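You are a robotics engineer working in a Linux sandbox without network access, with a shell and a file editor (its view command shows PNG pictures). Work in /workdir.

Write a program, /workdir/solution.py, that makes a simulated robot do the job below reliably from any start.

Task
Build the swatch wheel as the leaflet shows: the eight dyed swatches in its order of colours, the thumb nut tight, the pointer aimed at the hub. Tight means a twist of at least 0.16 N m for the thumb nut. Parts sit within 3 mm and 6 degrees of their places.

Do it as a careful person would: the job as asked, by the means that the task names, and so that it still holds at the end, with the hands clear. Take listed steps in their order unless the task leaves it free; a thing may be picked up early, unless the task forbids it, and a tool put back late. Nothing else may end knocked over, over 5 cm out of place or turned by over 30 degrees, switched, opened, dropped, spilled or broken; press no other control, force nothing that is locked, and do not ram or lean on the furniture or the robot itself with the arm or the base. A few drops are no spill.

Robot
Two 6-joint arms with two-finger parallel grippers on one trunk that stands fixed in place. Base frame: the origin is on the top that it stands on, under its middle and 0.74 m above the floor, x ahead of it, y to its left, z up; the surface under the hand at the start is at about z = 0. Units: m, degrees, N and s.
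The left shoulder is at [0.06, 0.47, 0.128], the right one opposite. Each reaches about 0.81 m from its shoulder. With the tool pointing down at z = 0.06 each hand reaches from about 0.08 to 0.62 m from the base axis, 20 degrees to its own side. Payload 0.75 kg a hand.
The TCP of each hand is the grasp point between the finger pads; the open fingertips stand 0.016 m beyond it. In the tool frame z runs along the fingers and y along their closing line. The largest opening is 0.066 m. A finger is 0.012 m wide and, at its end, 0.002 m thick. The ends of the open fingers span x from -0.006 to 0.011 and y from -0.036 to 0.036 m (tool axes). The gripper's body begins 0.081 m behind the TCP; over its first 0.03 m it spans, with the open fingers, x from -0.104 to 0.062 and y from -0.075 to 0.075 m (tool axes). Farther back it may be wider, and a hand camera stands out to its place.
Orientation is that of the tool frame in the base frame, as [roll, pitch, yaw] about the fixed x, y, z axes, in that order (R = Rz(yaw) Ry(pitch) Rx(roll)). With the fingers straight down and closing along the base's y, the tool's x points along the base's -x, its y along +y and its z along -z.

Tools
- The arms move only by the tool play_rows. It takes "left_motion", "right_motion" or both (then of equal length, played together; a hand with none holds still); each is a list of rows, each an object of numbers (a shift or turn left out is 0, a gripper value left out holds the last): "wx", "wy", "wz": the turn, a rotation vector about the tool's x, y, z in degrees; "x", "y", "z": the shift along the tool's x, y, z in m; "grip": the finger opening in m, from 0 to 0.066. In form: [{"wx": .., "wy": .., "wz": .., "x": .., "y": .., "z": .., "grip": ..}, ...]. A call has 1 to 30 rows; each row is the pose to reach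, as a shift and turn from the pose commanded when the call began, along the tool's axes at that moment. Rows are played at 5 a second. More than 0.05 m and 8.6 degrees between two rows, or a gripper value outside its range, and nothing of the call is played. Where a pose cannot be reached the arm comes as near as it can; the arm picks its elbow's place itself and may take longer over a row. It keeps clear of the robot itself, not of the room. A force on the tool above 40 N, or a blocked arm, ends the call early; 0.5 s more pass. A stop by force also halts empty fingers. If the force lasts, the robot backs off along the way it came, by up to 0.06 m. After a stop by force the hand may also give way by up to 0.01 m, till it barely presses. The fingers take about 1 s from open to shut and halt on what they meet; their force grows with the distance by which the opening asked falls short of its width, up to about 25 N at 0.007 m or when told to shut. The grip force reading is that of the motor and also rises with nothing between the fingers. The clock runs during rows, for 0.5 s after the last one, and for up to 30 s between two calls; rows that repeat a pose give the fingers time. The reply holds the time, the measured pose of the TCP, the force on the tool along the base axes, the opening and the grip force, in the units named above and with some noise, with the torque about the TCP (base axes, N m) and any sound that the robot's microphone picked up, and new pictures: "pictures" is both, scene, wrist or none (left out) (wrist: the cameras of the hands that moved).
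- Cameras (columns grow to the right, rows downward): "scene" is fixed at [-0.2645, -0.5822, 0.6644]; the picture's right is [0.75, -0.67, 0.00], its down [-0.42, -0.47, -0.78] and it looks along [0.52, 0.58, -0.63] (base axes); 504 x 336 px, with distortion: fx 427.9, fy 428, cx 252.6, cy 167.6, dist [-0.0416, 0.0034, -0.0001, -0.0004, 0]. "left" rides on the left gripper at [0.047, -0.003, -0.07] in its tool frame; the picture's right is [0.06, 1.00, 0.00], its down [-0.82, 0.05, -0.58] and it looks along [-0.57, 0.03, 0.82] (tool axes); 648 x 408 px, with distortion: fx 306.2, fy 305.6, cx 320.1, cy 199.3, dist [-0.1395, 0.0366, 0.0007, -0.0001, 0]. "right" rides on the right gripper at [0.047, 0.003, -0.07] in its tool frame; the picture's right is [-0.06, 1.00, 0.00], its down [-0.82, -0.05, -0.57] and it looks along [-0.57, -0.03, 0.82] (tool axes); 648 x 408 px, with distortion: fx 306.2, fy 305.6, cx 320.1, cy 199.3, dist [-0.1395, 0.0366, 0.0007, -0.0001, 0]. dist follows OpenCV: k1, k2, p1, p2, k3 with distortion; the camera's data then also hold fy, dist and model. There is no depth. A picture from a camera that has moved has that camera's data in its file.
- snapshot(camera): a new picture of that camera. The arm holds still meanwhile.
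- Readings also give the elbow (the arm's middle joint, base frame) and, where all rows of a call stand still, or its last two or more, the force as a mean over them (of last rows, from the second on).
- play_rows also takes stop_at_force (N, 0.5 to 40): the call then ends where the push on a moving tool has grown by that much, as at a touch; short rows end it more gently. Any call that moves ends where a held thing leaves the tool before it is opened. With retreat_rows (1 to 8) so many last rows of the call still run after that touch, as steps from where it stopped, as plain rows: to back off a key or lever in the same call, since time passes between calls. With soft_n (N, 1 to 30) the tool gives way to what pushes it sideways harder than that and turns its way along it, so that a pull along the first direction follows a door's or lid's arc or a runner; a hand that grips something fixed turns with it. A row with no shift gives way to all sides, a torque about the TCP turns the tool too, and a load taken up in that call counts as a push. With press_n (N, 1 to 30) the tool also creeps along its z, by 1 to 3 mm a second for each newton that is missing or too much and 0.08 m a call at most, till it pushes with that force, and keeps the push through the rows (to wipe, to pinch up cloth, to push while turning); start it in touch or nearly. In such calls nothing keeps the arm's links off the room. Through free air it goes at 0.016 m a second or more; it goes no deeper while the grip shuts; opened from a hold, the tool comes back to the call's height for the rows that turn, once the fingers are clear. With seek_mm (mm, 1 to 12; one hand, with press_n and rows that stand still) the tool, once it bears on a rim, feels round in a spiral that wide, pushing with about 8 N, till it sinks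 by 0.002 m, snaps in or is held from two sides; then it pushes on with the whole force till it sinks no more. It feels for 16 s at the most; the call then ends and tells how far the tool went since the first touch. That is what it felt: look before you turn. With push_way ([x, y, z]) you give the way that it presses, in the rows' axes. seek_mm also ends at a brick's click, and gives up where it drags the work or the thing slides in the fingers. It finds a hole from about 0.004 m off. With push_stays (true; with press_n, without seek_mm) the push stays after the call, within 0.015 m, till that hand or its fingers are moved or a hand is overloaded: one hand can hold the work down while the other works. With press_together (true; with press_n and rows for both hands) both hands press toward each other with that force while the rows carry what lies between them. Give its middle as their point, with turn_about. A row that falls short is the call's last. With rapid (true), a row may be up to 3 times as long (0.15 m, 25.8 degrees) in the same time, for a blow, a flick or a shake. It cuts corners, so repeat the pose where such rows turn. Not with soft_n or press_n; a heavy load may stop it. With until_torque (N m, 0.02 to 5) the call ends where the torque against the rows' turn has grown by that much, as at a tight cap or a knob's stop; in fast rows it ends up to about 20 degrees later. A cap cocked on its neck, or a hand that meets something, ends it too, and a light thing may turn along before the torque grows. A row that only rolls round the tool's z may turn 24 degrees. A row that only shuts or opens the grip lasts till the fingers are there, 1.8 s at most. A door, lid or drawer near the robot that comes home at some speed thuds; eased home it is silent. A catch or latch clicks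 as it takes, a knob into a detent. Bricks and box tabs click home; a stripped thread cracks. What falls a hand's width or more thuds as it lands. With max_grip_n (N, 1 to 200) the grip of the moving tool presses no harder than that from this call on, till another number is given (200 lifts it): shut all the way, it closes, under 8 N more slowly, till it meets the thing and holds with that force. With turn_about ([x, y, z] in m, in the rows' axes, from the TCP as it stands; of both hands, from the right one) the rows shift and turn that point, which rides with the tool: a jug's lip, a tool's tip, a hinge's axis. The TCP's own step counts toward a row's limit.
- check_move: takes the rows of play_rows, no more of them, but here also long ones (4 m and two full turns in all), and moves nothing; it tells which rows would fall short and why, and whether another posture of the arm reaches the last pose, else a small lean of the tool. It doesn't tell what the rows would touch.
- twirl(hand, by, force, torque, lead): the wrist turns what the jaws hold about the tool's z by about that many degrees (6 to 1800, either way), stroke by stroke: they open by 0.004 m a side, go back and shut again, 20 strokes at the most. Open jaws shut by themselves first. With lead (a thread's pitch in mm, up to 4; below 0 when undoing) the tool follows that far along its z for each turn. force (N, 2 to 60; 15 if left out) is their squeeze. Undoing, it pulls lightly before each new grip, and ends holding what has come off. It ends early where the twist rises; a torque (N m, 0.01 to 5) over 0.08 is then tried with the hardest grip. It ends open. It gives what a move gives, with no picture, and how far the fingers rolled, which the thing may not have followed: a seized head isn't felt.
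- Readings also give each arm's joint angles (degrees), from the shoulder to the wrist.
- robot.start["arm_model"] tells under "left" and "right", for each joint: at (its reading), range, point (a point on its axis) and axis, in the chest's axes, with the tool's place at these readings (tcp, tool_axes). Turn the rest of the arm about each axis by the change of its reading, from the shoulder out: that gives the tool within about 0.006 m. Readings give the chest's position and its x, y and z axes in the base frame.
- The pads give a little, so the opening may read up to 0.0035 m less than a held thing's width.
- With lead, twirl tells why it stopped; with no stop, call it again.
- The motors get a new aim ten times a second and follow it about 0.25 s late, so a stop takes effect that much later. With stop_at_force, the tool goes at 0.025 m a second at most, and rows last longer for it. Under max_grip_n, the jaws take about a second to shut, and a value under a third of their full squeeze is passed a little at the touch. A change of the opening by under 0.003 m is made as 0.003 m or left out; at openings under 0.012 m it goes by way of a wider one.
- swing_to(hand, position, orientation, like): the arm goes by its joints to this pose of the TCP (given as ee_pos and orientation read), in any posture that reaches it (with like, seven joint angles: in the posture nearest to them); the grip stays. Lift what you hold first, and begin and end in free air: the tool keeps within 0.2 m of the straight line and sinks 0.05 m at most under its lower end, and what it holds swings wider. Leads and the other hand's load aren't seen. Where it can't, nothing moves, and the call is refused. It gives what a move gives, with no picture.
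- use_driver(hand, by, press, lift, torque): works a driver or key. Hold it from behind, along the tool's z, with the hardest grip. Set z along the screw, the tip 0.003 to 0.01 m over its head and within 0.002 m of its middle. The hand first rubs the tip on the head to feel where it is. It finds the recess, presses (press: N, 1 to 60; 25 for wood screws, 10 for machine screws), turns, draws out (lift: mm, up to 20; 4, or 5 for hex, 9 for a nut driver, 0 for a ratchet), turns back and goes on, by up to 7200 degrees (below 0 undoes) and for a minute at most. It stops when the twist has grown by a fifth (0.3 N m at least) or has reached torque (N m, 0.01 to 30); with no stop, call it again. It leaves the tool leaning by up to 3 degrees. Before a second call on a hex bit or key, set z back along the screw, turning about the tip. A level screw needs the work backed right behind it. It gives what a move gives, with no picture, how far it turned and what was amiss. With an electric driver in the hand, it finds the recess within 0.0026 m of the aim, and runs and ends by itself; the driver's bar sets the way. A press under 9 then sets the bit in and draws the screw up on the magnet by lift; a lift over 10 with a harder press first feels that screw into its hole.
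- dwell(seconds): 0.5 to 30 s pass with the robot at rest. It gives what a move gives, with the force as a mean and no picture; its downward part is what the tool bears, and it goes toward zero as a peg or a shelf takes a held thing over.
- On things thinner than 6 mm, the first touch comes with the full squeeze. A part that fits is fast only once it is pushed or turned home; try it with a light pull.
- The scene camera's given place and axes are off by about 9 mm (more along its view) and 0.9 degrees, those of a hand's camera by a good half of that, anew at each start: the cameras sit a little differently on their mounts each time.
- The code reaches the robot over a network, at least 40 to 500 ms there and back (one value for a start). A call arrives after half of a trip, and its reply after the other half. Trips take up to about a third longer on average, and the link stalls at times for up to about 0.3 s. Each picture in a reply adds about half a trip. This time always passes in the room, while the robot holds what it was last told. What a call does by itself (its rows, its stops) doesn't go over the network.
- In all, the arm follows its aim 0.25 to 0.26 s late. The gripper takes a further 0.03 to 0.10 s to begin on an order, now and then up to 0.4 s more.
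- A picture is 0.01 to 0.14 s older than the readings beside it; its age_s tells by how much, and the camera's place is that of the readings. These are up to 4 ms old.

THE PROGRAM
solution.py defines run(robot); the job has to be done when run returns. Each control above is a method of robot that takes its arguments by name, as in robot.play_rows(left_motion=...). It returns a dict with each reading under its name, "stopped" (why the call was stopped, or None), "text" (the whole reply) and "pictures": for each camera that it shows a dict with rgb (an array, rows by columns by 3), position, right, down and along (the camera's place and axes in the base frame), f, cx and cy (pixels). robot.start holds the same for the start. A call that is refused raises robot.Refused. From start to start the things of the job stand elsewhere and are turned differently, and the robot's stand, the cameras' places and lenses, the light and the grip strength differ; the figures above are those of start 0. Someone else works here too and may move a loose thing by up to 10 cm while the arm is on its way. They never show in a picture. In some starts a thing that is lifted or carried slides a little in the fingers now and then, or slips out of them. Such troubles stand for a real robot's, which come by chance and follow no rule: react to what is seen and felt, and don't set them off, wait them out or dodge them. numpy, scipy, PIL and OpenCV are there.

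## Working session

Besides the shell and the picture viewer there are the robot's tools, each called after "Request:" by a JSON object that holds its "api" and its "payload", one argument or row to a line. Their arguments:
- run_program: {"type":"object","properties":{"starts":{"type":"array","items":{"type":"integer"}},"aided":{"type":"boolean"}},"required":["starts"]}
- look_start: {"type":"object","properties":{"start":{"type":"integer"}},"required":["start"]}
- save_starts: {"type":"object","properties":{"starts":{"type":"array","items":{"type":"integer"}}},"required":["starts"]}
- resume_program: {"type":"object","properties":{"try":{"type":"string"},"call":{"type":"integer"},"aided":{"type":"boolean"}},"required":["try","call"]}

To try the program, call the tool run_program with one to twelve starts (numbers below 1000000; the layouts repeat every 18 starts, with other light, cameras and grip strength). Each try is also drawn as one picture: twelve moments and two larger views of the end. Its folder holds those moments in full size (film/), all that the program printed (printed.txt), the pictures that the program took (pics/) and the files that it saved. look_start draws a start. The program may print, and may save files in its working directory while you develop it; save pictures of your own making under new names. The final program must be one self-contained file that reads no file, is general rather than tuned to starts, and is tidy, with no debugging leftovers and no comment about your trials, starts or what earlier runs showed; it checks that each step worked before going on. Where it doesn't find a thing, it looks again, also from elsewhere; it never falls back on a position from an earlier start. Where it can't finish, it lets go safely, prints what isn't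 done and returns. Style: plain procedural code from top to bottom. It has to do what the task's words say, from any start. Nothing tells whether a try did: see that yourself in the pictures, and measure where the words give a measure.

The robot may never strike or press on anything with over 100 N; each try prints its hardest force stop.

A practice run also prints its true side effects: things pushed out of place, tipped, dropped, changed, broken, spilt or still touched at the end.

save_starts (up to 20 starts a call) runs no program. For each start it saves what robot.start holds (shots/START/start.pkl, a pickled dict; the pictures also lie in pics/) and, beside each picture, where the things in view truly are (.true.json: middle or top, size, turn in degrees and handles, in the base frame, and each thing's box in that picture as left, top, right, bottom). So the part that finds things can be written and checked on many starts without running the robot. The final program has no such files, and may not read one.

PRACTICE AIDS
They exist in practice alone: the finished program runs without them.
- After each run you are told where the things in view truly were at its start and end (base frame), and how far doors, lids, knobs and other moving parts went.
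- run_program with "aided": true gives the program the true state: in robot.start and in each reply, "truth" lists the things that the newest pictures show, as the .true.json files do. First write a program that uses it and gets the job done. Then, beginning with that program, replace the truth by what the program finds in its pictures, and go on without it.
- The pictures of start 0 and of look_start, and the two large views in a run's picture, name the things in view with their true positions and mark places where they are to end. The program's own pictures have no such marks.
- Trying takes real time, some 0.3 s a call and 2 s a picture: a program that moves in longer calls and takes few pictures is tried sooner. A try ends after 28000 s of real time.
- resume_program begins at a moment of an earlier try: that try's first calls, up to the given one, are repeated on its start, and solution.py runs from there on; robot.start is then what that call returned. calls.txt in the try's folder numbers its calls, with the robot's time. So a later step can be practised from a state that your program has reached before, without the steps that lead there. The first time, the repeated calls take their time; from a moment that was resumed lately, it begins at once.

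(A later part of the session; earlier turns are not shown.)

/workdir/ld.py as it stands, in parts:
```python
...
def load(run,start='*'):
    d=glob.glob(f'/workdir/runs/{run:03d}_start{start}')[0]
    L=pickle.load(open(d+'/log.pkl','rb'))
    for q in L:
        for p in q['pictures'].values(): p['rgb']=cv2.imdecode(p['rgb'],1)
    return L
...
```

```bash
cd /workdir && cat src/d_arm.py src/e_room.py src/f_cal.py
```

```text
# ---------------------------------------------------------------- the arms

HANDS = ('left', 'right')
OPEN = 0.066
UPPER_ARM, FOREARM, HAND = np.array([0.06, 0.0, 0.3]), 0.3, 0.2
JOINT_LOW = np.array([-100, -95, 24, -100, 15, -170]) * DEG
JOINT_HIGH = np.array([100, 66, 165, 100, 122, 170]) * DEG
# How far a joint stays behind its aim through friction, and how far it sags under the arm's weight.
FRICTION = np.array([0.22, 0.48, 0.44, 0.15, 0.08, 0.3]) * DEG
SAG_SHOULDER, SAG_ELBOW = 2.0 * DEG, 0.56 * DEG


def read_pose(reply, hand):
    axes = Rotation.from_euler('xyz', reply[hand + '_orientation'], degrees=True).as_matrix()
    return pose(reply[hand + '_ee_pos'], axes)


def linkage(arm, q):
    """The tool's pose at these joint angles, and a point and the axis of each joint."""
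    waist = turn((0, 0, q[0]))
    elbow = arm['shoulder'] + waist @ turn((0, q[1], 0)) @ UPPER_ARM
    fore = waist @ turn((0, q[1] + q[2], 0))
    wrist = elbow + FOREARM * fore[:, 2]
    rolled = fore @ turn((0, 0, q[3]))
    axes = rolled @ turn((0, q[4], 0)) @ turn((0, 0, q[5]))
    return (pose(wrist + HAND * axes[:, 2], axes),
            np.array([arm['shoulder'], arm['shoulder'], elbow, wrist, wrist, wrist]),
            np.array([UP, waist[:, 1], waist[:, 1], fore[:, 2], rolled[:, 1], axes[:, 2]]))


def jacobian(arm, q, point):
    _, points, axes = linkage(arm, q)
    return np.c_[np.cross(axes, point - points), axes].T


def joints_of(arm, T):
    """Joint angles, elbow up, for a pose as the motors read it; beyond the arm's reach the elbow is straight."""
    wrist = T[:3, 3] - HAND * T[:3, 2] - arm['shoulder']
    upper, span = norm(UPPER_ARM), norm(wrist)
    waist = np.arctan2(wrist[1], wrist[0])
    rise = np.arctan2(norm(wrist[:2]), wrist[2]) - np.arccos(
        np.clip((upper ** 2 + span ** 2 - FOREARM ** 2) / (2 * upper * span), -1, 1))
    fore = rise + np.arccos(np.clip((span ** 2 - upper ** 2 - FOREARM ** 2) / (2 * upper * FOREARM), -1, 1))
    M = (turn((0, 0, waist)) @ turn((0, fore, 0))).T @ T[:3, :3]
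    shoulder = rise - np.arctan2(UPPER_ARM[0], UPPER_ARM[2])
    return np.array([waist, shoulder, fore - shoulder, np.arctan2(M[1, 2], M[0, 2]),
                     np.arccos(np.clip(M[2, 2], -1, 1)), np.arctan2(M[2, 1], -M[2, 0])])


def footing(arm):
    """Carries poses of the arm as drawn to where its foot truly stands."""
    return nudge(pose(arm['shoulder']), arm['error'][6:12]) @ pose(-arm['shoulder'])


def true_pose(arm, q):
    return footing(arm) @ linkage(arm, q + arm['error'][:6])[0]


def joints_for(arm, T):
    """What the joints read when the tool is truly at T."""
    return joints_of(arm, inv(footing(arm)) @ T) - arm['error'][:6]


def slack(q):
    """How far the joints are from their nearest end; below 0 where they cannot be."""
    return min((q - JOINT_LOW).min(), (JOINT_HIGH - q).min())


def tool(arm):
    return true_pose(arm, arm['q'])


def sag(arm, q):
    reach = norm((linkage(arm, q)[1][3] - arm['shoulder'])[:2])
    return np.array([0, SAG_SHOULDER * reach, SAG_ELBOW, 0, 0, 0])


def take_in(job, reply):
    job['reply'] = reply
    for hand in HANDS:
        arm = job[hand]
        arm['q'], arm['gap'] = joints_of(arm, read_pose(reply, hand)), reply[hand + '_finger_gap']
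    return reply


def play(job, arm, aims, grip=None, **options):
    """Plays joint aims as rows; tells whether all were played."""
    for first in range(0, len(aims), 30):
        rows, back = [], inv(linkage(arm, arm['aim'])[0])
        for aim in aims[first:first + 30]:
            step = back @ linkage(arm, aim)[0]
            rows.append(dict(zip(('x', 'y', 'z', 'wx', 'wy', 'wz'), map(float, np.r_[step[:3, 3], turn_of(step) / DEG]))))
            if grip is not None:
                rows[-1]['grip'] = float(np.clip(grip, 0, OPEN))
        reply = take_in(job, job['robot'].play_rows(**{arm['hand'] + '_motion': rows}, **options))
        if reply['stopped'] or 'out of reach' in reply['text']:
            arm['aim'], arm['aim known'] = arm['q'] - sag(arm, arm['q']), False
            return False
        arm['aim'] = aim
    return True


def follow(job, arm, path, speed=0.04, grip=None, **options):
    """Leads the joints through a path of angles, at most speed metres a row, aiming ahead of sag and friction."""
    aims, aim, q = [], arm['aim'], arm['q']
    for goal in path:
        way = np.sign(goal - q) * (np.abs(goal - q) > 0.02 * DEG)
        end = goal - sag(arm, goal) + way * arm['friction']
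        start = q - sag(arm, q) + way * arm['friction']
        for count in range(1, 200):
            rows = [start + (end - start) * (i + 1) / count for i in range(count)]
            poses = [linkage(arm, row)[0] for row in [aim] + rows]
            steps = np.array([offset(a, b) for a, b in zip(poses[1:], poses)])
            if (norm(steps[:, :3]).max() < 0.048 and norm(steps[:, 3:]).max() < 8.4 * DEG
                    and norm(true_pose(arm, goal)[:3, 3] - true_pose(arm, q)[:3, 3]) <= speed * count):
                break
        aims, aim, q = aims + rows, end, goal
    return play(job, arm, aims + [aim], grip, **options)


def slide(job, arm, goal, speed=0.02, grip=None, **options):
    """Takes the tool along a straight line."""
    start = tool(arm)
    step = offset(goal, start)
    count = int(np.ceil(max(norm(step[:3]) / speed, norm(step[3:]) / (7 * DEG)) + 1e-6))
    path = [joints_for(arm, nudge(start, step * (i + 1) / count)) for i in range(count)]
    return follow(job, arm, path, 0.045, grip, **options)


def trim(job, arm, goal, point=(0, 0, 0), across=0.0003, height=0.001, tilt=0.8 * DEG):
    """Brings a point of the tool to where it is with the tool at goal.

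    The large joints stick and jump, so the wrist makes the last small steps across and the shoulder those in height.
    """
    want = goal @ pose(point)
    scale = np.array([across, across, height, tilt, tilt, 0.4 * DEG])
    for attempt in range(9):
        now = tool(arm) @ pose(point)
        error = offset(want, now) / scale
        if np.abs(error).max() < 1 or attempt == 8:
            return np.abs(error).max() < 2
        J = jacobian(arm, arm['q'], now[:3, 3]) / scale[:, None]
        for free in ([3, 4, 5], [1, 3, 4, 5], [0, 1, 3, 4, 5], [0, 1, 2, 3, 4, 5]):
            step = np.zeros(6)
            step[free] = np.linalg.lstsq(J[:, free], error, rcond=None)[0]
            if np.abs(J @ step - error).max() < 0.8:
                break
        step[np.abs(J * step).max(0) < 0.4] = 0
        before = arm['q']
        follow(job, arm, [before + step])
        moved = (arm['q'] - before) * np.sign(step)
        arm['friction'] = np.clip(arm['friction'] + 0.5 * (np.abs(step) - moved), 0.3 * FRICTION, 2 * FRICTION)


def set_grip(job, arm, opening, **options):
    play(job, arm, [arm['aim']] * 2, opening, **options)


def swing(job, arm, q):
    """Takes the arm to joint angles by the robot's own way, after which its aim is known exactly."""
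    aim = q - sag(arm, q)
    T = linkage(arm, aim)[0]
    mirror = np.array([-1, 1, 1, -1, 1, -1]) if arm['hand'] == 'left' else 1
    take_in(job, job['robot'].swing_to(
        hand=arm['hand'], position=T[:3, 3].tolist(), like=np.insert(aim * mirror / DEG, 2, 0).tolist(),
        orientation=Rotation.from_matrix(T[:3, :3]).as_euler('xyz', degrees=True).tolist()))
    arm['aim'], arm['aim known'] = aim, True


def camera_pose(picture):
    axes = np.c_[picture['right'], picture['down'], picture['along']]
    return pose(picture['position'], Rotation.from_matrix(axes).as_matrix())


def aim_view(arm, view):
    """Sets a view's camera and the fingers that block it from what is known of the arm."""
    view['tool'] = true_pose(arm, view['q'])
    view['camera'] = view['tool'] @ nudge(arm['mount'], arm['error'][12:])
    view['blinds'] = [(FINGER[side], view['tool'] @ pose((0, side * view['gap'] / 2, 0)), 0.0012) for side in FINGER]
    return view


def look(job, arm):
    return view_of(arm, job['robot'].snapshot(camera=arm['hand'])['pictures'][arm['hand']])


def view_of(arm, picture):
    arm['q'] = joints_of(arm, camera_pose(picture) @ inv(arm['mount']))
    view = dict(picture, hand=arm['hand'], q=arm['q'], gap=arm['gap'], seen={})
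    view['dist'] = np.asarray(view['dist'], float)
    view['soft'] = cv2.GaussianBlur(view['rgb'].astype(np.float32), (0, 0), 0.7)
    return aim_view(arm, view)


def begin(robot):
    start = robot.start
    job = {'robot': robot, 'at': {}, 'placed': [], 'level': set(), 'board': flat(0.31, 0.04, 0)}
    for hand in HANDS:
        job[hand] = {'hand': hand, 'error': np.zeros(18), 'friction': FRICTION.copy(), 'holds': None, 'aim known': False,
                     'shoulder': np.add(start['chest position'], start['arm_model'][hand]['point'][1]),
                     'mount': inv(read_pose(start, hand)) @ camera_pose(start['pictures'][hand])}
    take_in(job, start)
    return job


# ---------------------------------------------------------------- room to move

MAST_RADIUS = 0.05
BOARD_HALF = np.array([0.15, 0.43])
FINGERTIP = 0.0157
HIGH = 0.19
SIGHT = unit(np.array([0.0, -0.22, 1.0]))


def cuboid(xs, ys, zs):
    return np.array([(x, y, z) for x in xs for y in ys for z in zs])


BODY = [cuboid((-0.104, 0.062), (-0.075, 0.075), (-0.081, -0.13)),
        cuboid((0.025, 0.07), (-0.025, 0.025), (-0.06, -0.1)), cuboid((-0.04, 0.04), (-0.04, 0.04), (-0.13, -0.24))]
JAW = np.r_[cuboid((-0.006, 0.011), (0, 0.002), (FINGERTIP,)), cuboid((-0.035, 0.03), (0, 0.042), (-0.081,))]
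BODY_PLANES, JAW_PLANES = [hull(block) for block in BODY], hull(JAW)


def downward(azimuth, lean=0.0):
    """Tool axes with the fingers down and the camera's side toward the azimuth, leant about the closing line."""
    return turn((0, 0, azimuth)) @ np.diag([1.0, -1.0, -1.0]) @ turn((0, lean, 0))


def bearing(arm, point):
    return np.arctan2(*(point[:2] - arm['shoulder'][:2])[::-1])


def on_board(job, points):
    """How far points lie inside the board's outline."""
    return (BOARD_HALF - np.abs(carry(inv(job['board']), points)[..., :2])).min(-1)


def ground(job, points):
    return np.where(on_board(job, points) > -0.002, BOARD, TABLE)


def free_room(job, points):
    """How far points keep from the camera's mast and from the leaflet, which leans back behind the board."""
    x, y, z = carry(inv(job['board']), points).T
    leaflet = np.maximum(BOARD_HALF[0] + 0.02 + 0.5 * z - x, np.abs(y - 0.02) - 0.25)
    return min(np.maximum(leaflet, z - 0.3).min(), norm(points[:, :2]).min() - MAST_RADIUS)


def obstacles(job, *but):
    """Points on the edges of all parts but those named."""
    points = [carry(T, SHAPE[kind_of(name)]['rough']) for name, T in job['at'].items() if name not in but]
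    return np.vstack(points + [np.c_[np.tile(circle(MAST_RADIUS, 12), (8, 1)), np.repeat(np.arange(8) * 0.04, 12)]])


def clearance(job, T, opening, points):
    """The room left round the hand; the body's counts less, since it needs more."""
    local = carry(inv(T), points[norm(points - T[:3, 3]) < 0.25])
    jaw = np.c_[local[:, 0], np.abs(local[:, 1]) - opening / 2, local[:, 2]]
    body = carry(T, np.vstack(BODY))
    room = [free_room(job, body), body[:, 2].min() - BOARD]
    room += [(local @ planes[:, :3].T + planes[:, 3]).max(1).min(initial=1) for planes in BODY_PLANES]
    return min(min(room) - 0.006, (jaw @ JAW_PLANES[:, :3].T + JAW_PLANES[:, 3]).max(1).min(initial=1))


def raised(arm, q, height):
    """Joint angles with the tool at least that high, turned up and drawn in where the arm would fall short."""
    T = true_pose(arm, q)
    if T[2, 3] >= height:
        return q
    out = heading(bearing(arm, T[:3, 3]))
    for back in np.arange(0, 0.1, 0.005):
        step = np.r_[(height - T[2, 3]) * UP - 0.5 * back * out, 5 * back * np.cross(out, UP)]
        lifted = joints_for(arm, nudge(T, step))
        if slack(lifted) > 0:
            break
    return np.clip(lifted, JOINT_LOW, JOINT_HIGH)


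def between(first, last, count):
    return [first + (last - first) * (i + 1) / count for i in range(count)]


def travel(job, arm, q, height=HIGH, grip=None, speed=0.04):
    """Takes the tool up to a height, across, and down to where the joints have these angles."""
    if not arm['aim known']:
        swing(job, arm, raised(arm, arm['q'], tool(arm)[2, 3] + 0.02))
    first, last = raised(arm, arm['q'], height), raised(arm, q, height)
    across = [raised(arm, step, height) for step in between(first, last, 1 + int(np.abs(last - first).max() / 0.14))]
    return follow(job, arm, [first] + across + [q], speed, grip)


def park(job, arm):
    """Folds the arm up over its own end of the table."""
    place = arm['shoulder'] * (1, 1.04, 0) + (0.27, 0, 0.27)
    q = joints_for(arm, pose(place, downward(np.pi, -20 * DEG)))
    if np.abs(q - arm['q']).max() > 3 * DEG:
        travel(job, arm, q)


def make_way(job, arm):
    park(job, job['left' if arm['hand'] == 'right' else 'right'])


def viewpoint(job, arm, target, roll, distance):
    """Joint angles from which the hand's camera sees a point, with the wrist rolled about that far; or None."""
    way = bearing(arm, target)
    points = obstacles(job)
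    for extra in (0, -0.3, 0.3, -0.6, 0.6):
        for lean in np.array([0, 10, 20, -10, 30, 40, 50]) * DEG:
            axes = turn(lean * np.cross(heading(way), UP)) @ downward(way + np.pi + roll + extra)
            T = pose(target - axes @ carry(arm['mount'], distance * SIGHT), axes)
            q = joints_for(arm, T)
            if slack(q) > 2 * DEG and T[2, 3] > 0.06 and clearance(job, T, OPEN, points) > 0.02:
                return q
    return None


def look_at(job, arm, target, roll, distance):
    q = viewpoint(job, arm, np.asarray(target, float), roll, distance)
    if q is None:
        return None
    make_way(job, arm)
    travel(job, arm, q, grip=OPEN)
    return look(job, arm)


# ---------------------------------------------------------------- calibration

# How far off the joints' readings, the arm's foot and the camera's seat on the hand may be.
ARM_DOUBT = np.r_[np.array([0.4, 0.4, 0.4, 1.5, 1.5, 1.5]) * DEG, [0.003] * 3, [0.35 * DEG] * 3,
                  [0.005] * 3, [0.3 * DEG] * 3]
SIGHTING_DOUBT = np.array([0.0002] * 3 + [0.15 * DEG] * 3)


def find_mount(arm, views):
    """Finds how the camera sits on the hand from where the dark fingers stand in its pictures."""
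    views = [dict(view, camera=arm['mount'], blinds=[]) for view in views]
    fingers = [(view, FINGER[side], pose((0, side * view['gap'] / 2, 0))) for view in views for side in FINGER]
    shifts = cuboid(*[np.arange(-13.5, 14, 1.5) * 0.001] * 3)
    score = 0
    for view, shape, T in fingers:
        edges = visible_edges(view, shape, T, [])[::2]
        normal, light = edge_pixels(view, edges, T)[1], view['soft'].max(2)
        at = project(view, carry(inv(arm['mount']), carry(T, edges[:, :3]) - shifts[:, None]))
        score += np.clip(sample(light, at + 4 * normal) - sample(light, at - 4 * normal), -40, 40).sum(1)
    step = np.r_[shifts[score.argmax()], 0, 0, 0]
    for reach in (10, 8, 6, 4, 3, 2, 2):
        weight = np.diag(ARM_DOUBT[12:] ** -2)
        pull = weight @ step
        for view, shape, T in fingers:
            view['camera'] = nudge(arm['mount'], step)
            edges = visible_edges(view, shape, T, [])
            pixels, normal, contrast = match_edges(view, edges, T, reach)
            error, slope = edge_errors(view, edges[:, :3], T, pixels, normal)
            slope = -slope @ lever(view['camera'], T)
            weighed = slope.T * np.minimum(contrast / 25, 1) / (1 + (4 * error / reach) ** 2)
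            weight, pull = weight + weighed @ slope, pull + weighed @ error
        step = step - np.linalg.solve(weight, pull)
    arm['error'][12:], arm['mount found'] = step, (step, weight)


def lever(origin, T):
    """Turns a nudge of origin into the nudge of a pose T that rides with it."""
    A = np.eye(6)
    A[:3, 3:] = np.cross(np.eye(3), T[:3, 3] - origin[:3, 3]).T
    return A


def record(view, name, found):
    """Keeps a fitted part with its view, in the camera's axes."""
    B = np.kron(np.eye(2), view['camera'][:3, :3])
    spread = np.linalg.inv(B.T @ found['weight'] @ B + np.eye(6)) * 2 + np.diag(SIGHTING_DOUBT ** 2)
    view['seen'][name] = (inv(view['camera']) @ found['pose'], np.linalg.inv(spread))


def adjust(job, views):
    """Solves for the errors of both arms and the poses of the parts that agree best with all sightings."""
    names = sorted({name for view in views for name in view['seen']})
    arms = {hand: 18 * i + np.arange(18) for i, hand in enumerate(HANDS)}
    parts = {name: 36 + 6 * i + np.arange(6) for i, name in enumerate(names)}
    for loose in (1e4, 300, 30, 10, 10):
        terms = []
        for hand in HANDS:
            error, (mount, weight) = job[hand]['error'], job[hand]['mount found']
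            terms.append((arms[hand][:12], np.eye(12), np.diag(ARM_DOUBT[:12] ** -2), error[:12]))
            terms.append((arms[hand][12:], np.eye(6), weight, error[12:] - mount))
        for name in names:
            T = job['at'][name]
            error = np.r_[T[2, 3] - BOARD, np.cross(UP, T[:3, 2])[:2]]
            weight = np.diag(np.array([0.0002, 0.1 * DEG, 0.1 * DEG]) ** -2) * (name == 'stand' or name in job['level'])
            terms.append((parts[name], np.eye(6)[2:5], weight, error))
            terms.append((parts[name], np.eye(6), np.eye(6), np.zeros(6)))
        for view in views:
            arm = job[view['hand']]
            camera = aim_view(arm, view)['camera']
            moved = [aim_view(dict(arm, error=arm['error'] + step), dict(view))['camera'] for step in np.eye(18) * 1e-5]
            slope = np.array([offset(other, camera) for other in moved]).T / 1e-5
            B = np.kron(np.eye(2), camera[:3, :3])
            for name, (local, weight) in view['seen'].items():
                T, weight = camera @ local, B @ weight @ B.T
                spin = yaw_of(inv(T) @ job['at'][name])
                error = offset(T @ flat(0, 0, 0, spin * (abs(spin) > 15 * DEG)), job['at'][name])
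                terms.append((np.r_[arms[view['hand']], parts[name]], np.c_[lever(camera, T) @ slope, -np.eye(6)],
                              weight / (1 + error @ weight @ error / (6 * loose)), error))
        H, g = np.zeros((36 + 6 * len(names),) * 2), np.zeros(36 + 6 * len(names))
        for where, slope, weight, error in terms:
            H[np.ix_(where, where)] += slope.T @ weight @ slope
            g[where] += slope.T @ weight @ error
        step = -np.linalg.solve(H, g)
        for hand in HANDS:
            job[hand]['error'] += step[arms[hand]]
        for name in names:
            job['at'][name] = nudge(job['at'][name], step[parts[name]])
    for view in views:
        aim_view(job[view['hand']], view)
```

```bash
cd /workdir && cat src/g_find.py src/h_survey.py; cat dev.py x1.py off.py
```

```text
# ---------------------------------------------------------------- finding the parts

# Ranges of hue (degrees), saturation and brightness, each taken against the grey of the board.
COLOUR = {'stand': (-180, 180, 0, 0.2, -2, -0.18), 'spacer': (-180, 180, 0, 0.25, -2, -0.28),
          'collar': (-180, 180, 0, 0.2, 0.18, 2), 'board': (-180, 180, 0, 0.1, -0.2, 0.2),
          'cover': (-14, 4, 0.25, 0.65, -2, -0.15), 'wheel': (-3, 16, 0.2, 0.55, -0.3, 2),
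          'nut': (12, 36, 0.22, 2, -2, 2), 'pointer': (2, 36, 0.47, 2, -2, 2),
          'green': (50, 100, 0.3, 2, -2, 2), 'yellow': (17, 40, 0.3, 2, -0.4, 2), 'orange': (-4, 14, 0.45, 2, -0.5, 2),
          'red': (-40, -14, 0.5, 2, -2, 2), 'pink': (-80, -45, 0.22, 2, -2, 2), 'purple': (-135, -88, 0.3, 2, -2, 2),
          'blue': (-195, -150, 0.3, 2, -2, 2), 'teal': (125, 162, 0.35, 2, -2, 2)}
# A point of each shape where its colour shows, and the turn that brings the shape back onto itself.
MARK = {'stand': (0, 0, 0.016), 'collar': (0.012, 0, 0.02), 'wheel': (0.05, 0, 0.007), 'swatch': (0, 0, 0.017),
        'cover': (0.012, 0, 0.017), 'spacer': (0.007, 0, 0.009), 'nut': (0.01, 0, 0.016), 'pointer': (-0.015, 0, 0.066)}
PERIOD = {'stand': 360, 'wheel': 45, 'swatch': 360, 'pointer': 360}
LEAFLET = {'solids': [hull(np.r_[cuboid((0.165, 0.5), (-0.26, 0.3), (0,)), cuboid((0.305, 0.5), (-0.26, 0.3), (0.28,))])]}
SLAB = {'solids': [hull(cuboid((-0.148, 0.148), (-0.428, 0.428), (0, BOARD - 0.004)))]}
DBG = None
NEAR = np.array([0.003] * 3 + [3 * DEG] * 3)
LEVEL = np.array([0.004, 0.004, 0.0004, 0.3 * DEG, 0.3 * DEG, 8 * DEG])
LOOSE = np.array([0.006] * 3 + [12 * DEG] * 3)


def pixels_of(view, points):
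    return project(view, carry(inv(view['camera']), points))


def others_than(job, *names):
    return [(SLAB, job['board'])] + [(SHAPE[kind_of(name)], T) for name, T in job['at'].items() if name not in names]


def study(job, view):
    """Adds to a view which pixels the fingers leave free, its colours, and its edges in eight directions."""
    if 'free' in view:
        return
    rows, columns = view['rgb'].shape[:2]
    grid = np.stack(np.meshgrid(np.arange(1.5, columns, 4), np.arange(1.5, rows, 4)), -1)
    free = in_sight(view, view['camera'][:3, 3] + 0.2 * rays(view, grid), []).reshape(grid.shape[:2])
    view['free'] = cv2.resize(cv2.erode(free.astype(np.uint8), np.ones((3, 3))), (columns, rows)).astype(bool)
    arm = job[view['hand']]
    spots = carry(job['board'], cuboid(np.arange(-0.09, 0.1, 0.01), np.arange(-0.37, 0.38, 0.01), (BOARD,)))
    spots = spots[in_sight(view, spots, others_than(job)) & (norm(spots - view['camera'][:3, 3]) < 0.5)]
    if len(spots) > 60 or 'grey' not in arm:
        colours = sample(view['soft'], pixels_of(view, spots)[:, None])[:, 0]
        tinge = np.ptp(colours, axis=1) / colours.mean(1)
        arm['grey'] = np.percentile(colours[tinge <= np.percentile(tinge, 60)], 60, axis=0)
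    red, green, blue = np.log((view['soft'] + 15) / (arm['grey'] + 15)).astype(np.float32).transpose(2, 0, 1)
    warm, leafy = (red - blue) / 2 ** 0.5, (2 * green - red - blue) / 6 ** 0.5
    view['tint'] = np.arctan2(leafy, warm) / DEG, np.hypot(warm, leafy), (red + green + blue) / 3
    smooth = cv2.GaussianBlur(view['soft'], (0, 0), 1.0)
    across, down = cv2.Sobel(smooth, -1, 1, 0) / 8, cv2.Sobel(smooth, -1, 0, 1) / 8
    slopes = np.array([norm(across * np.cos(a) + down * np.sin(a)) for a in np.arange(8) * np.pi / 8], np.float32)
    slopes = np.maximum(slopes - np.roll(slopes, 4, 0), 0) * view['free']
    view['slopes'] = np.array([cv2.GaussianBlur(cv2.dilate(s / (s + 4), np.ones((3, 3))), (0, 0), 1.0) for s in slopes])


def coloured(view, name):
    hue, saturation, light = view['tint']
    h0, h1, s0, s1, l0, l1 = COLOUR[name]
    return view['free'] & ((hue - h0) % 360 <= h1 - h0) & (saturation >= s0) & (saturation < s1) & (light > l0) & (light < l1)


def find_board(job, views):
    """Lays the board's outline where it has most grey within it and most wood round it."""
    cell = 0.0025
    field = np.stack(np.meshgrid(np.arange(0, 0.7, cell), np.arange(-0.7, 0.7, cell), [BOARD], indexing='ij'), -1)[:, :, 0]
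    votes = np.zeros(field.shape[:2])
    for view in views:
        study(job, view)
        local = carry(inv(view['camera']), field)
        pixels = project(view, local)
        vote = sample(coloured(view, 'board').astype(np.float32) - coloured(view, 'wheel'), pixels)
        votes += vote * (inside(view, pixels) & (local[..., 2] > 0.05) & (norm(local) < 0.55))
    span = np.stack(np.meshgrid(np.arange(-100, 101), np.arange(-200, 201), [0], indexing='ij'), -1)[:, :, 0] * cell
    best = -np.inf
    for yaw in np.arange(-10, 10.1, 0.5) * DEG:
        depth = on_board({'board': flat(0, 0, 0, yaw)}, span)
        score = cv2.filter2D(np.clip(votes, -1, 1), -1, np.sign(depth) * (depth > -0.02), borderType=cv2.BORDER_CONSTANT)
        if score.max() > best:
            best, job['board'] = score.max(), flat(*field.reshape(-1, 3)[score.argmax(), :2], 0, yaw)


def faces_of(kind):
    """A pose for each face on which a shape may rest on a level top at z = 0."""
    turns = [(0, 0, 0)] + [(np.pi / 2, 0, 0), (-np.pi / 2, 0, 0), (0, np.pi / 2, 0)] * (kind == 'pointer')
    return [pose(-(SHAPE[kind]['corners'] @ turn(vector)[2]).min() * UP, turn(vector)) for vector in turns]


def resting_ways(kind):
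    yaws = np.arange(0, PERIOD.get(kind, 1), 5 if kind == 'wheel' else 10) * DEG
    return [flat(0, 0, 0, yaw) @ face for face in faces_of(kind) for yaw in yaws]


def levelled(name, T):
    """The pose flat on the board or the table that is close to T, or None."""
    for face in faces_of(kind_of(name)):
        base = T @ inv(face)
        middle = SHAPE[kind_of(name)]['corners'].mean(0)
        for height in (BOARD, TABLE):
            level = flat(0, 0, height, yaw_of(base)) @ face
            shift = carry(T, middle) - carry(level, middle)
            if tilt_of(base) < (3 if name == 'wheel' else 6) * DEG and abs(shift[2]) < 0.004:
                return flat(*shift[:2], 0) @ level
    return None


def best_place(view, shape, places, way):
    """The one among the places where the edges of a shape, turned that way, show best; with a score."""
    middle = pose(np.median(places, 0)) @ way
    edges = visible_edges(dict(view, blinds=[], margin=-300), shape, middle, [])
    if len(edges) < 12:
        return 0.0, middle
    edges = edges[::1 + len(edges) // 90]
    normal = edge_pixels(view, edges, middle)[1]
    direction = np.round(np.arctan2(normal[:, 1], normal[:, 0]) / (np.pi / 8)).astype(int) % 8
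    pixels = pixels_of(view, places[:, None] + carry(way, edges[:, :3])).round().astype(int)
    x, y = np.clip(pixels, 0, np.array(view['free'].shape[::-1]) - 1).transpose(2, 0, 1)
    score = view['slopes'][direction, y, x].sum(1) / (view['free'][y, x].sum(1) + 0.3 * len(edges))
    return score.max(), pose(places[score.argmax()]) @ way


def seek(job, view, name, heights=None):
    """Looks for a part anywhere in a view; gives the best fit, or None."""
    study(job, view)
    kind, eye = kind_of(name), view['camera'][:3, 3]
    shape, others = SHAPE[kind], others_than(job, name)
    mask = coloured(view, name)
    if kind == 'stand':
        mask = cv2.GaussianBlur(mask + 0.6 * ~view['free'], (0, 0), 25) > 0.75
    _, labels, boxes, _ = cv2.connectedComponentsWithStats(mask.astype(np.uint8))
    guesses, patches = [], 0
    for label in 1 + np.argsort(-boxes[1:, 4])[:25]:
        stride = 1 + np.searchsorted((150, 2500, 20000), boxes[label, 4])
        pixels = np.argwhere(labels[::stride, ::stride] == label)[:, ::-1] * stride
        if len(pixels) < 8 or patches == 4:
            break
        spots = on_level(view, pixels, BOARD)
        near = (norm(spots - eye) < 0.5) & (on_board(job, spots) > (-0.03 if kind in ('stand', 'wheel') else -0.2))
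        near[near] = in_sight(view, spots[near], others + [(LEAFLET, job['board'])])
        if near.sum() < max(8, 0.1 * len(pixels)):
            continue
        patches += 1
        for way in resting_ways(kind):
            mark = carry(way, MARK[kind])
            for height in heights or (BOARD, TABLE):
                places = on_level(view, pixels[near], height + mark[2]) - mark
                inward = on_board(job, carry(way, (0, 0, 0.03)) + places)
                places = places if heights else places[inward > -0.02 if height == BOARD else inward < 0.01]
                if len(places):
                    guesses.append(best_place(view, shape, places, way))
    guesses.sort(key=lambda guess: -guess[0])
    fits = [fit([view], shape, T, LOOSE if heights else LEVEL, others, (6, 4, 3, 2)) for score, T in guesses[:6] if score > 0.15]
    if fits and max(map(merit, fits)) < 0.7 and kind != 'pointer':
        fits += [fit([view], shape, T, LOOSE, others, (8, 6, 5, 4, 3, 2, 2)) for _, T in guesses[:3]]
    return max(fits, key=merit, default=None)


def merit(found):
    return found['share'] * found['count'] / (found['count'] + 20)


def close_to(views, T):
    return [view for view in views if norm(T[:3, 3] - view['camera'][:3, 3]) < 0.45]


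def refit(job, views, name, T, doubt=NEAR, reaches=(10, 7, 5, 3, 2)):
    """Fits a part in views, starting from about where it is."""
    return fit(close_to(views, T), SHAPE[kind_of(name)], T, doubt, others_than(job, name), reaches)


def locate(job, views, name, T, doubt=NEAR):
    """Fits a loose part, as lying flat where it seems to."""
    found = refit(job, views, name, T, doubt)
    level = levelled(name, found['pose'])
    return found if level is None else refit(job, views, name, level, LEVEL, (4, 3, 2))


def find(job, views, name):
    """Looks for a part in views and keeps the pose that most of them bear out; tells whether there is one."""
    best = 12
    for view in views:
        found = seek(job, view, name)
        if found is None or found['share'] < 0.55:
            continue
        T = locate(job, views, name, found['pose'], LOOSE)['pose']
        fits = [refit(job, [other], name, T, NEAR / 3, (4, 3, 2)) for other in views]
        support = sum((each['share'] - 0.5) * min(each['count'], 100) for each in fits)
        if DBG: DBG(name, dict(found, pose=T), support)
        if support > best:
            best, job['at'][name] = support, T
        if best > 70:
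            break
    return best > 12


# ---------------------------------------------------------------- the first look round

# For each hand: the wrist's roll and the distance of its looks at the stand; a spot, a roll and a distance for the rest.
STAND_LOOKS = {'left': [(100, 0.26), (-110, 0.26), (155, 0.24)], 'right': [(80, 0.28), (-80, 0.28)]}
FIELD_LOOKS = {'left': [((0.3, 0.42), 20, 0.34), ((0.28, 0.36), -120, 0.3), ((0.18, 0.17), -60, 0.32),
                        ((0.44, 0.1), 40, 0.3), ((0.22, 0.04), -30, 0.32)],
               'right': [((0.22, -0.13), 30, 0.32), ((0.44, -0.14), -40, 0.32), ((0.22, -0.34), -120, 0.32),
                         ((0.44, -0.36), 110, 0.32), ((0.34, -0.24), 155, 0.3), ((0.45, -0.38), -10, 0.3)]}


class Trouble(Exception):
    """A step that cannot be done."""


def sight_stand(job, view):
    """Seeks the stand in a view of an arm whose errors are not yet known."""
    found = seek(job, view, 'stand', heights=(BOARD - 0.018, BOARD, BOARD + 0.018))
    if found is None or found['share'] < 0.55 or found['count'] < 120:
        return False
    record(view, 'stand', found)
    if found['weight'][5, 5] > job.get('stand turn', 0):
        job['at']['stand'], job['stand turn'] = found['pose'], found['weight'][5, 5]
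    return True


def tour(job, arm):
    """Takes an arm round the stand and its half of the field; gives the pictures."""
    views = []
    for shift in (0, 0.12, -0.12, 0.24, -0.24):
        middle = job['at'].get('stand', job['board'])[:3, 3] + (0, shift, 0.02)
        view = look_at(job, arm, middle, 0, 0.3)
        if view is None:
            continue
        if 'mount found' not in arm:
            arm['finger views'] = []
            for opening in (0.036, 0.014):
                set_grip(job, arm, opening)
                arm['finger views'].append(look(job, arm))
            find_mount(arm, [view] + arm['finger views'])
        views.append(aim_view(arm, view))
        if sight_stand(job, view):
            break
    else:
        raise Trouble('the stand is not in sight')
    for roll, distance in STAND_LOOKS[arm['hand']]:
        view = look_at(job, arm, job['at']['stand'][:3, 3] + 0.02 * UP, roll * DEG, distance)
        if view is not None:
            sight_stand(job, view)
            views.append(view)
    views += [look_at(job, arm, (*spot, 0.02), roll * DEG, distance) for spot, roll, distance in FIELD_LOOKS[arm['hand']]]
    return [view for view in views if view is not None]


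def calibrate(job, views):
    """Finds the arms' errors, the board and the parts from the pictures of both tours."""
    for hand in HANDS:
        find_mount(job[hand], job[hand].pop('finger views') + [view for view in views if view['hand'] == hand])
    adjust(job, views)
    find_board(job, views)
    for names in (PARTS[2:-3], [], PARTS[1:]):
        for name in names:
            if name not in job['at']:
                find(job, sorted(views, key=lambda view: (view['hand'] == 'left') == (name in POCKET or name == 'pointer')), name)
        for view in views:
            view['seen'] = {}
            for name, T in job['at'].items():
                found = refit(job, [view], name, T, NEAR / 2, (7, 4, 3, 2))
                if found['share'] > 0.55 and found['count'] > 30 and name != 'pointer':
                    record(view, name, found)
        job['level'] = {name for name, T in job['at'].items() if tilt_of(T) < 3 * DEG and abs(T[2, 3] - BOARD) < 0.003}
        adjust(job, views)
    find_board(job, views)
    for name, T in job['at'].items():
        job['at'][name] = locate(job, views, name, T)['pose']


def survey(job):
    for hand in HANDS:
        swing(job, job[hand], raised(job[hand], np.clip(job[hand]['q'], JOINT_LOW, JOINT_HIGH), 0.24))
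    calibrate(job, [view for hand in HANDS for view in tour(job, job[hand])])


import pickle, time, traceback, sys, os
class Tap:
    def __init__(s, r):
        s.r=r; s.Refused=r.Refused; s.start=r.start; s.log=[]; s.n=0; s.rec('start',{},r.start); s.truth={}; s.tr(r.start)
    def tr(s,q):
        for t in q.get('truth') or []: s.truth[t['name'].replace(' swatch','').replace('wheel stand','stand').replace('pointer post','pointer').split()[-1]]=t
    def rec(s,name,kw,r):
        q=dict(r); q['call']=(name,kw); q['pictures']={c:dict(p,rgb=cv2.imencode('.png',p['rgb'])[1]) for c,p in (r.get('pictures') or {}).items()}; s.log.append(q)
    def __getattr__(s,name):
        def f(**kw):
            s.n+=1
            try: r=getattr(s.r,name)(**kw)
            except s.Refused as e:
                s.log.append(dict(call=(name,kw),refused=str(e),pictures={})); note('REFUSED',name,e); raise
            s.rec(name,kw,r); s.tr(r)
            extra=[l for l in r['text'].split('\n') if not l.startswith(('left_','right_','chest ','time:','pictures','left joints allow','right joints allow','truth','taken'))]
            if extra or r.get('stopped'): note('  TEXT',name,r.get('stopped'),' | '.join(extra)[:500])
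            return r
        return f
TAP=None; OUT=[]
def note(*a):
    with np.printoptions(precision=2,suppress=True,linewidth=200):
        OUT.append(f"[{TAP.n} {next((q['time'] for q in TAP.log[::-1] if 'time' in q),0):.0f}s] "+' '.join(f'{x:.2f}' if isinstance(x,float) else str(x) for x in a))
def mm(v): return np.asarray(v)*([1e3]*3+[57.3]*3)[:len(v)]
def truth_pose(name):
    t=TAP.truth[name]; a=t['yaw']*DEG; c=np.array(t['centre'])+heading(a)*{'stand':-0.032,'pointer':0.0145}.get(name,0)
    return flat(c[0],c[1],c[2]-t['size'][2]/2,a)
def say_truth(name):
    t=TAP.truth.get(name); note('   truth',name,t and (t['centre'],t['yaw'],t['tilt'],t['foot_top_z']),t and {k:v for k,v in t.items() if k not in('name','centre','size','yaw','tilt','foot_top_z','box')} or '')
def checkpoint(job,tag):
    pickle.dump({k:v for k,v in job.items() if k!='robot'},open(f'ck_{tag}.pkl','wb')); note('CHECKPOINT',tag,'call',TAP.n)
def restore(robot,path):
    job=pickle.load(open(path,'rb')); job['robot']=robot; take_in(job,robot.start); return job
def dev_run(robot,body):
    global TAP
    TAP=Tap(robot); OUT.clear(); t0=time.time(); c0=time.process_time()
    try: body(TAP)
    except Exception: note(traceback.format_exc()); print('EXC',traceback.format_exc().split('\n')[-2][:100])
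    finally:
        note('real',time.time()-t0,'cpu',time.process_time()-c0)
        pickle.dump(TAP.log,open('log.pkl','wb')); open('notes.txt','w').write('\n'.join(OUT)+'\n')
VIEWS={'left':[(None,0,.3),(None,100,.26),(None,-110,.26),(None,155,.24),((.3,.42),20,.34),((.28,.36),-120,.3),((.18,.17),-60,.32),((.44,.1),40,.3),((.22,.04),-30,.32)],
 'right':[(None,0,.3),(None,80,.28),(None,-80,.28),((.22,-.13),30,.32),((.44,-.14),-40,.32),((.22,-.34),-120,.32),((.44,-.36),110,.32),((.34,-.24),155,.3),((.45,-.38),-10,.3)]}
def body(robot):
    job=begin(robot); job['at']['stand']=truth_pose('stand')
    for h in HANDS:
        arm=job[h]; swing(job,arm,raised(arm,np.clip(arm['q'],JOINT_LOW,JOINT_HIGH),0.24))
    for h in HANDS:
        arm=job[h]
        for i,(t,r,d) in enumerate(VIEWS[h]):
            t=job['at']['stand'][:3,3]+(0,0,.02) if t is None else np.r_[t,0.02]
            v=look_at(job,arm,t,r*DEG,d)
            note(h,i,v and v['q']/DEG,v and v['tool'][:3,3], v and (v['q']-viewpoint(job,arm,t,r*DEG,d))/DEG)
            if i==0:
                for g in(0.036,0.014):
                    set_grip(job,arm,g); look(job,arm)
def run(robot): dev_run(robot,body)
from ld import *
import glob as _g,json,time,sys
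for _f in sorted(_g.glob('/workdir/src/*.py')): exec(compile(open(_f).read(),_f,'exec'))
exec(open('/workdir/dev.py').read())
np.set_printoptions(precision=2,suppress=True,linewidth=200)
class Fake:
    def __init__(s,start): s.start=start
SURV=[(7,0)]+[(8,s) for s in(1,3,4,6,7,10,11,14,15,16)]
def short(n): return n.replace(' swatch','').replace('wheel stand','stand').replace('pointer post','pointer').split()[-1]
def replay(run,s,job=None,upto=None):
    L=load(run,s); job=job or begin(Fake(L[0])); V=[]; T={}
    for i,q in enumerate(L[:upto]):
        for t in q.get('truth') or []: T[short(t['name'])]=t
        if 'left_ee_pos' in q: take_in(job,q)
        if q['call'][0]=='snapshot':
            h=q['call'][1]['camera']; V.append(view_of(job[h],q['pictures'][h])); V[-1]['call']=i; V[-1]['truth']={short(t['name']):t for t in q.get('truth') or []}
    return job,V,T
def tpose(T,name):
    t=T[name]; a=t['yaw']*DEG; c=np.array(t['centre'])+heading(a)*{'stand':-0.032,'pointer':0.0145}.get(name,0)
    return flat(c[0],c[1],c[2]-t['size'][2]/2,a)
def draw(v,W,sc=1,shapes=None):
    im=cv2.resize(v['rgb'],None,fx=sc,fy=sc,interpolation=cv2.INTER_CUBIC)
    for n,T in W.items():
        e=visible_edges(v,SHAPE[kind_of(n)],T,[(SHAPE[kind_of(m)],b) for m,b in W.items() if m!=n])
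        if len(e):
            for p in edge_pixels(v,e,T)[0]:
                x,y=int(round((p[0]+.5)*sc-.5)),int(round((p[1]+.5)*sc-.5)); im[y:y+1+(sc>2),x:x+1+(sc>2)]=(0,255,0) if n not in POCKET else (255,255,255)
    return im
def calibrated(run,s):
    job,V,T=replay(run,s); A,at=pickle.load(open('/workdir/tmp/t2.pkl','rb'))[s]
    for h in HANDS: job[h].update(A[h])
    for v in V: aim_view(job[v['hand']],v)
    names=[n for n in at if n!='stand']
    X=np.array([tpose(T,n)[:2,3] for n in names]); Y=np.array([at[n][:2,3] for n in names]); x,y=X-X.mean(0),Y-Y.mean(0)
    a=np.arctan2((x[:,0]*y[:,1]-x[:,1]*y[:,0]).sum(),(x*y).sum()); G=flat(*Y.mean(0),0,a)@flat(*-X.mean(0),0)
    job['at']=dict(at); b=T['board']; job['board']=G@flat(*b['centre'][:2],0,(b['yaw']+90)*DEG)
    return job,V,T,G
def compare(job,T):
    names=[n for n in job['at']]; mid=lambda n:(SHAPE[kind_of(n)]['corners'].min(0)+SHAPE[kind_of(n)]['corners'].max(0))/2
    X=np.array([T[n]['centre'] for n in names]); Y=np.array([carry(job['at'][n],mid(n)) for n in names]); x,y=(X-X.mean(0))[:,:2],(Y-Y.mean(0))[:,:2]
    a=np.arctan2((x[:,0]*y[:,1]-x[:,1]*y[:,0]).sum(),(x*y).sum()); G=flat(*Y.mean(0)[:2],0,a)@flat(*-X.mean(0)[:2],0)
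    E=(Y-carry(G,X))*1e3; tl=np.array([tilt_of(job['at'][n])/DEG-T[n]['tilt'] for n in names])
    return f"rms {np.sqrt((E**2).mean(0))} missing {[n for n in PARTS if n not in names]} "+' '.join(f'{n}{e}t{t:.0f}' for n,e,t in zip(names,E,tl) if norm(e)>1.8 or abs(t)>2)
```

```bash
cd /workdir && cat ld.py t6.py; ls runs; cat runs/008_start11/notes.txt | head -50; cat runs/008_start11/printed.txt | head -20; python3 -c "
import json
for t in json.load(open('shots/0/pics/000_scene.true.json')) if True else []: print(t)
" 2>&1 | head -40; ls shots/0 shots/0/pics
```

```text
import pickle,cv2,numpy as np,glob
def load(run,start='*'):
    d=glob.glob(f'/workdir/runs/{run:03d}_start{start}')[0]
    L=pickle.load(open(d+'/log.pkl','rb'))
    for q in L:
        for p in q['pictures'].values(): p['rgb']=cv2.imdecode(p['rgb'],1)
    return L
def sheet(ims,out,cols=3,scale=1.0,labels=None):
    o=[]
    for i,im in enumerate(ims):
        im=im[:,:,::-1].copy()
        if scale!=1: im=cv2.resize(im,None,fx=scale,fy=scale,interpolation=cv2.INTER_CUBIC if scale>1 else cv2.INTER_AREA)
        if labels: cv2.putText(im,str(labels[i]),(3,14),0,0.5,(0,255,255),1)
        o.append(im)
    h=max(i.shape[0] for i in o); w=max(i.shape[1] for i in o)
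    o=[np.pad(i,((0,h-i.shape[0]),(0,w-i.shape[1]),(0,0))) for i in o]
    while len(o)%cols: o.append(np.zeros_like(o[0]))
    cv2.imwrite(out,np.vstack([np.hstack(o[i:i+cols]) for i in range(0,len(o),cols)]))
def plot(series,w=260,h=190,title=''):
    im=np.full((h,w,3),255,'u1'); X=np.concatenate([s[0] for s in series]); Y=np.concatenate([s[1] for s in series])
    x0,x1,y0,y1=X.min(),X.max()+1e-9,Y.min(),Y.max()+1e-9
    f=lambda x,y:np.c_[8+(x-x0)/(x1-x0)*(w-16),h-16-(y-y0)/(y1-y0)*(h-32)].astype('i4')
    if y0<0<y1: cv2.polylines(im,[f(np.array([x0,x1]),np.zeros(2))],False,(180,180,180))
    for s,c in zip(series,[(200,0,0),(0,0,220),(0,150,0),(0,0,0),(200,0,200),(0,150,150)]*5):
        P=f(np.asarray(s[0]),np.asarray(s[1]))
        if len(s)>2: cv2.polylines(im,[P],False,c)
        for p in P: cv2.circle(im,tuple(map(int,p)),2,c,-1)
    cv2.putText(im,f'{title} y {y0:.2f}..{y1:.2f}',(2,11),0,0.4,(0,0,0)); cv2.putText(im,f'x {x0:.2f}..{x1:.2f}',(2,h-3),0,0.4,(0,0,0))
    cv2.rectangle(im,(0,0),(w-1,h-1),(0,0,0)); return im
exec(open('off.py').read())
for run,s in SURV[int(sys.argv[1])::2]:
    job,V,T=replay(run,s); t=time.time(); ok=[]
    for h in HANDS:
        W=[v for v in V if v['hand']==h]; job[h]['finger views']=W[1:3]; find_mount(job[h],W[:3])
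        for v in W: aim_view(job[h],v)
        for v in [W[0]]+W[3:3+len(STAND_LOOKS[h])]: ok.append(int(sight_stand(job,v)))
    t1=time.time(); calibrate(job,[v for v in V if v['gap']>.06]); print(s,ok,f'{t1-t:.0f}s {time.time()-t1:.0f}s',compare(job,T),flush=True)
002_start1
003_start0
004_start0
005_start0
005_start1
005_start2
006_start0
006_start1
006_start10
006_start11
006_start14
006_start15
006_start16
006_start17
006_start3
006_start4
006_start6
006_start7
007_start0
008_start1
008_start10
008_start11
008_start14
008_start15
008_start16
008_start3
008_start4
008_start6
008_start7
[5 7s] left 0 [-56.05  11.97  73.31  -0.09  95.    -0.95] [0.29 0.12 0.23] [ 0.05  0.5  -0.41 -0.09  0.18 -0.33]
[11 15s] left 1 [ -61.13   30.02   51.98    0.08   98.15 -105.54] [0.3  0.03 0.2 ] [ 0.21 -0.41  0.47  0.08  0.08  0.33]
[14 23s] left 2 [-49.81  30.93  50.68  -0.06  98.25 115.75] [0.38 0.09 0.2 ] [-0.12 -0.04  0.08 -0.06 -0.18 -0.04]
[17 32s] left 3 [ -56.98   38.39   40.91   -0.15  100.58 -156.08] [0.35 0.03 0.18] [ 0.25  0.27 -0.8  -0.15  0.41  0.67]
[19 37s] left 4 [-23.99 -34.74 113.84   0.05 100.44 -32.14] [0.22 0.4  0.27] [-0.95  0.23 -0.47  0.05 -0.22 -0.84]
[21 42s] left 5 [-14.11 -14.81 105.93  -0.01  88.91 132.31] [0.33 0.4  0.23] [-0.08 -0.29  0.13 -0.01  0.18 -0.19]
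[23 46s] left 6 [-55.11 -13.68 101.36   0.12  92.66  73.12] [0.22 0.24 0.25] [ 0.4  -0.13  0.02  0.12  0.46  0.46]
[25 50s] left 7 [-50.05  27.22  50.89   0.07 102.02 -45.59] [0.37 0.1  0.23] [-0.23  0.32 -0.99  0.07  0.8   0.01]
[27 56s] left 8 [-64.47   6.97  78.29  -0.06  95.07  34.69] [0.23 0.11 0.24] [ 0.2   0.54 -0.34 -0.06  0.13 -0.22]
[30 66s] right 0 [63.47 21.73 61.73  0.05 86.64  0.35] [ 0.28 -0.02  0.22] [-0.05 -0.7   0.77  0.14  0.03 -0.15]
[36 73s] right 1 [ 56.73  41.52  29.93   1.07  98.86 -85.62] [0.37 0.   0.21] [ 0.17  0.09 -0.19 -0.06  0.34  0.57]
[38 79s] right 2 [70.13 23.2  65.51 -2.62 71.99 87.42] [0.25 0.03 0.2 ] [-0.28  0.56 -0.13  0.03  0.1  -0.37]
[40 84s] right 3 [ 58.59  -9.44  97.29   0.14  92.14 -36.1 ] [ 0.22 -0.21  0.25] [ 0.14  0.07 -0.09  0.14  0.    0.23]
[42 90s] right 4 [ 47.82  18.81  61.02   0.03 100.09  46.5 ] [ 0.36 -0.14  0.25] [ 0.15 -0.51  0.65  0.03 -0.23 -0.2 ]
[44 94s] right 5 [ 53.48 -19.12 105.93  -0.13  93.02 134.18] [ 0.21 -0.26  0.25] [-0.02  0.3  -0.79 -0.13  0.32 -0.22]
[47 102s] right 6 [   6.45   12.77   69.87   -0.19   97.36 -119.21] [ 0.48 -0.42  0.25] [ 0.25 -0.31  0.29 -0.19  0.02  0.75]
[49 106s] right 7 [  35.04   12.91   72.57   -0.07   94.36 -159.08] [ 0.41 -0.23  0.23] [ 0.07  0.15 -0.99 -0.07  0.68  0.35]
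[52 118s] right 8 [15.84 -4.94 96.04 -0.12 88.95 12.7 ] [ 0.38 -0.38  0.23] [ 0.09 -0.    0.05 -0.12  0.   -0.05]
[52 118s] real 105.21 cpu 1.05
time_s
things
shots/0:
pics
start.pkl

shots/0/pics:
000_left.json
000_left.png
000_left.true.json
000_right.json
000_right.png
000_right.true.json
000_scene.json
000_scene.png
000_scene.true.json
```

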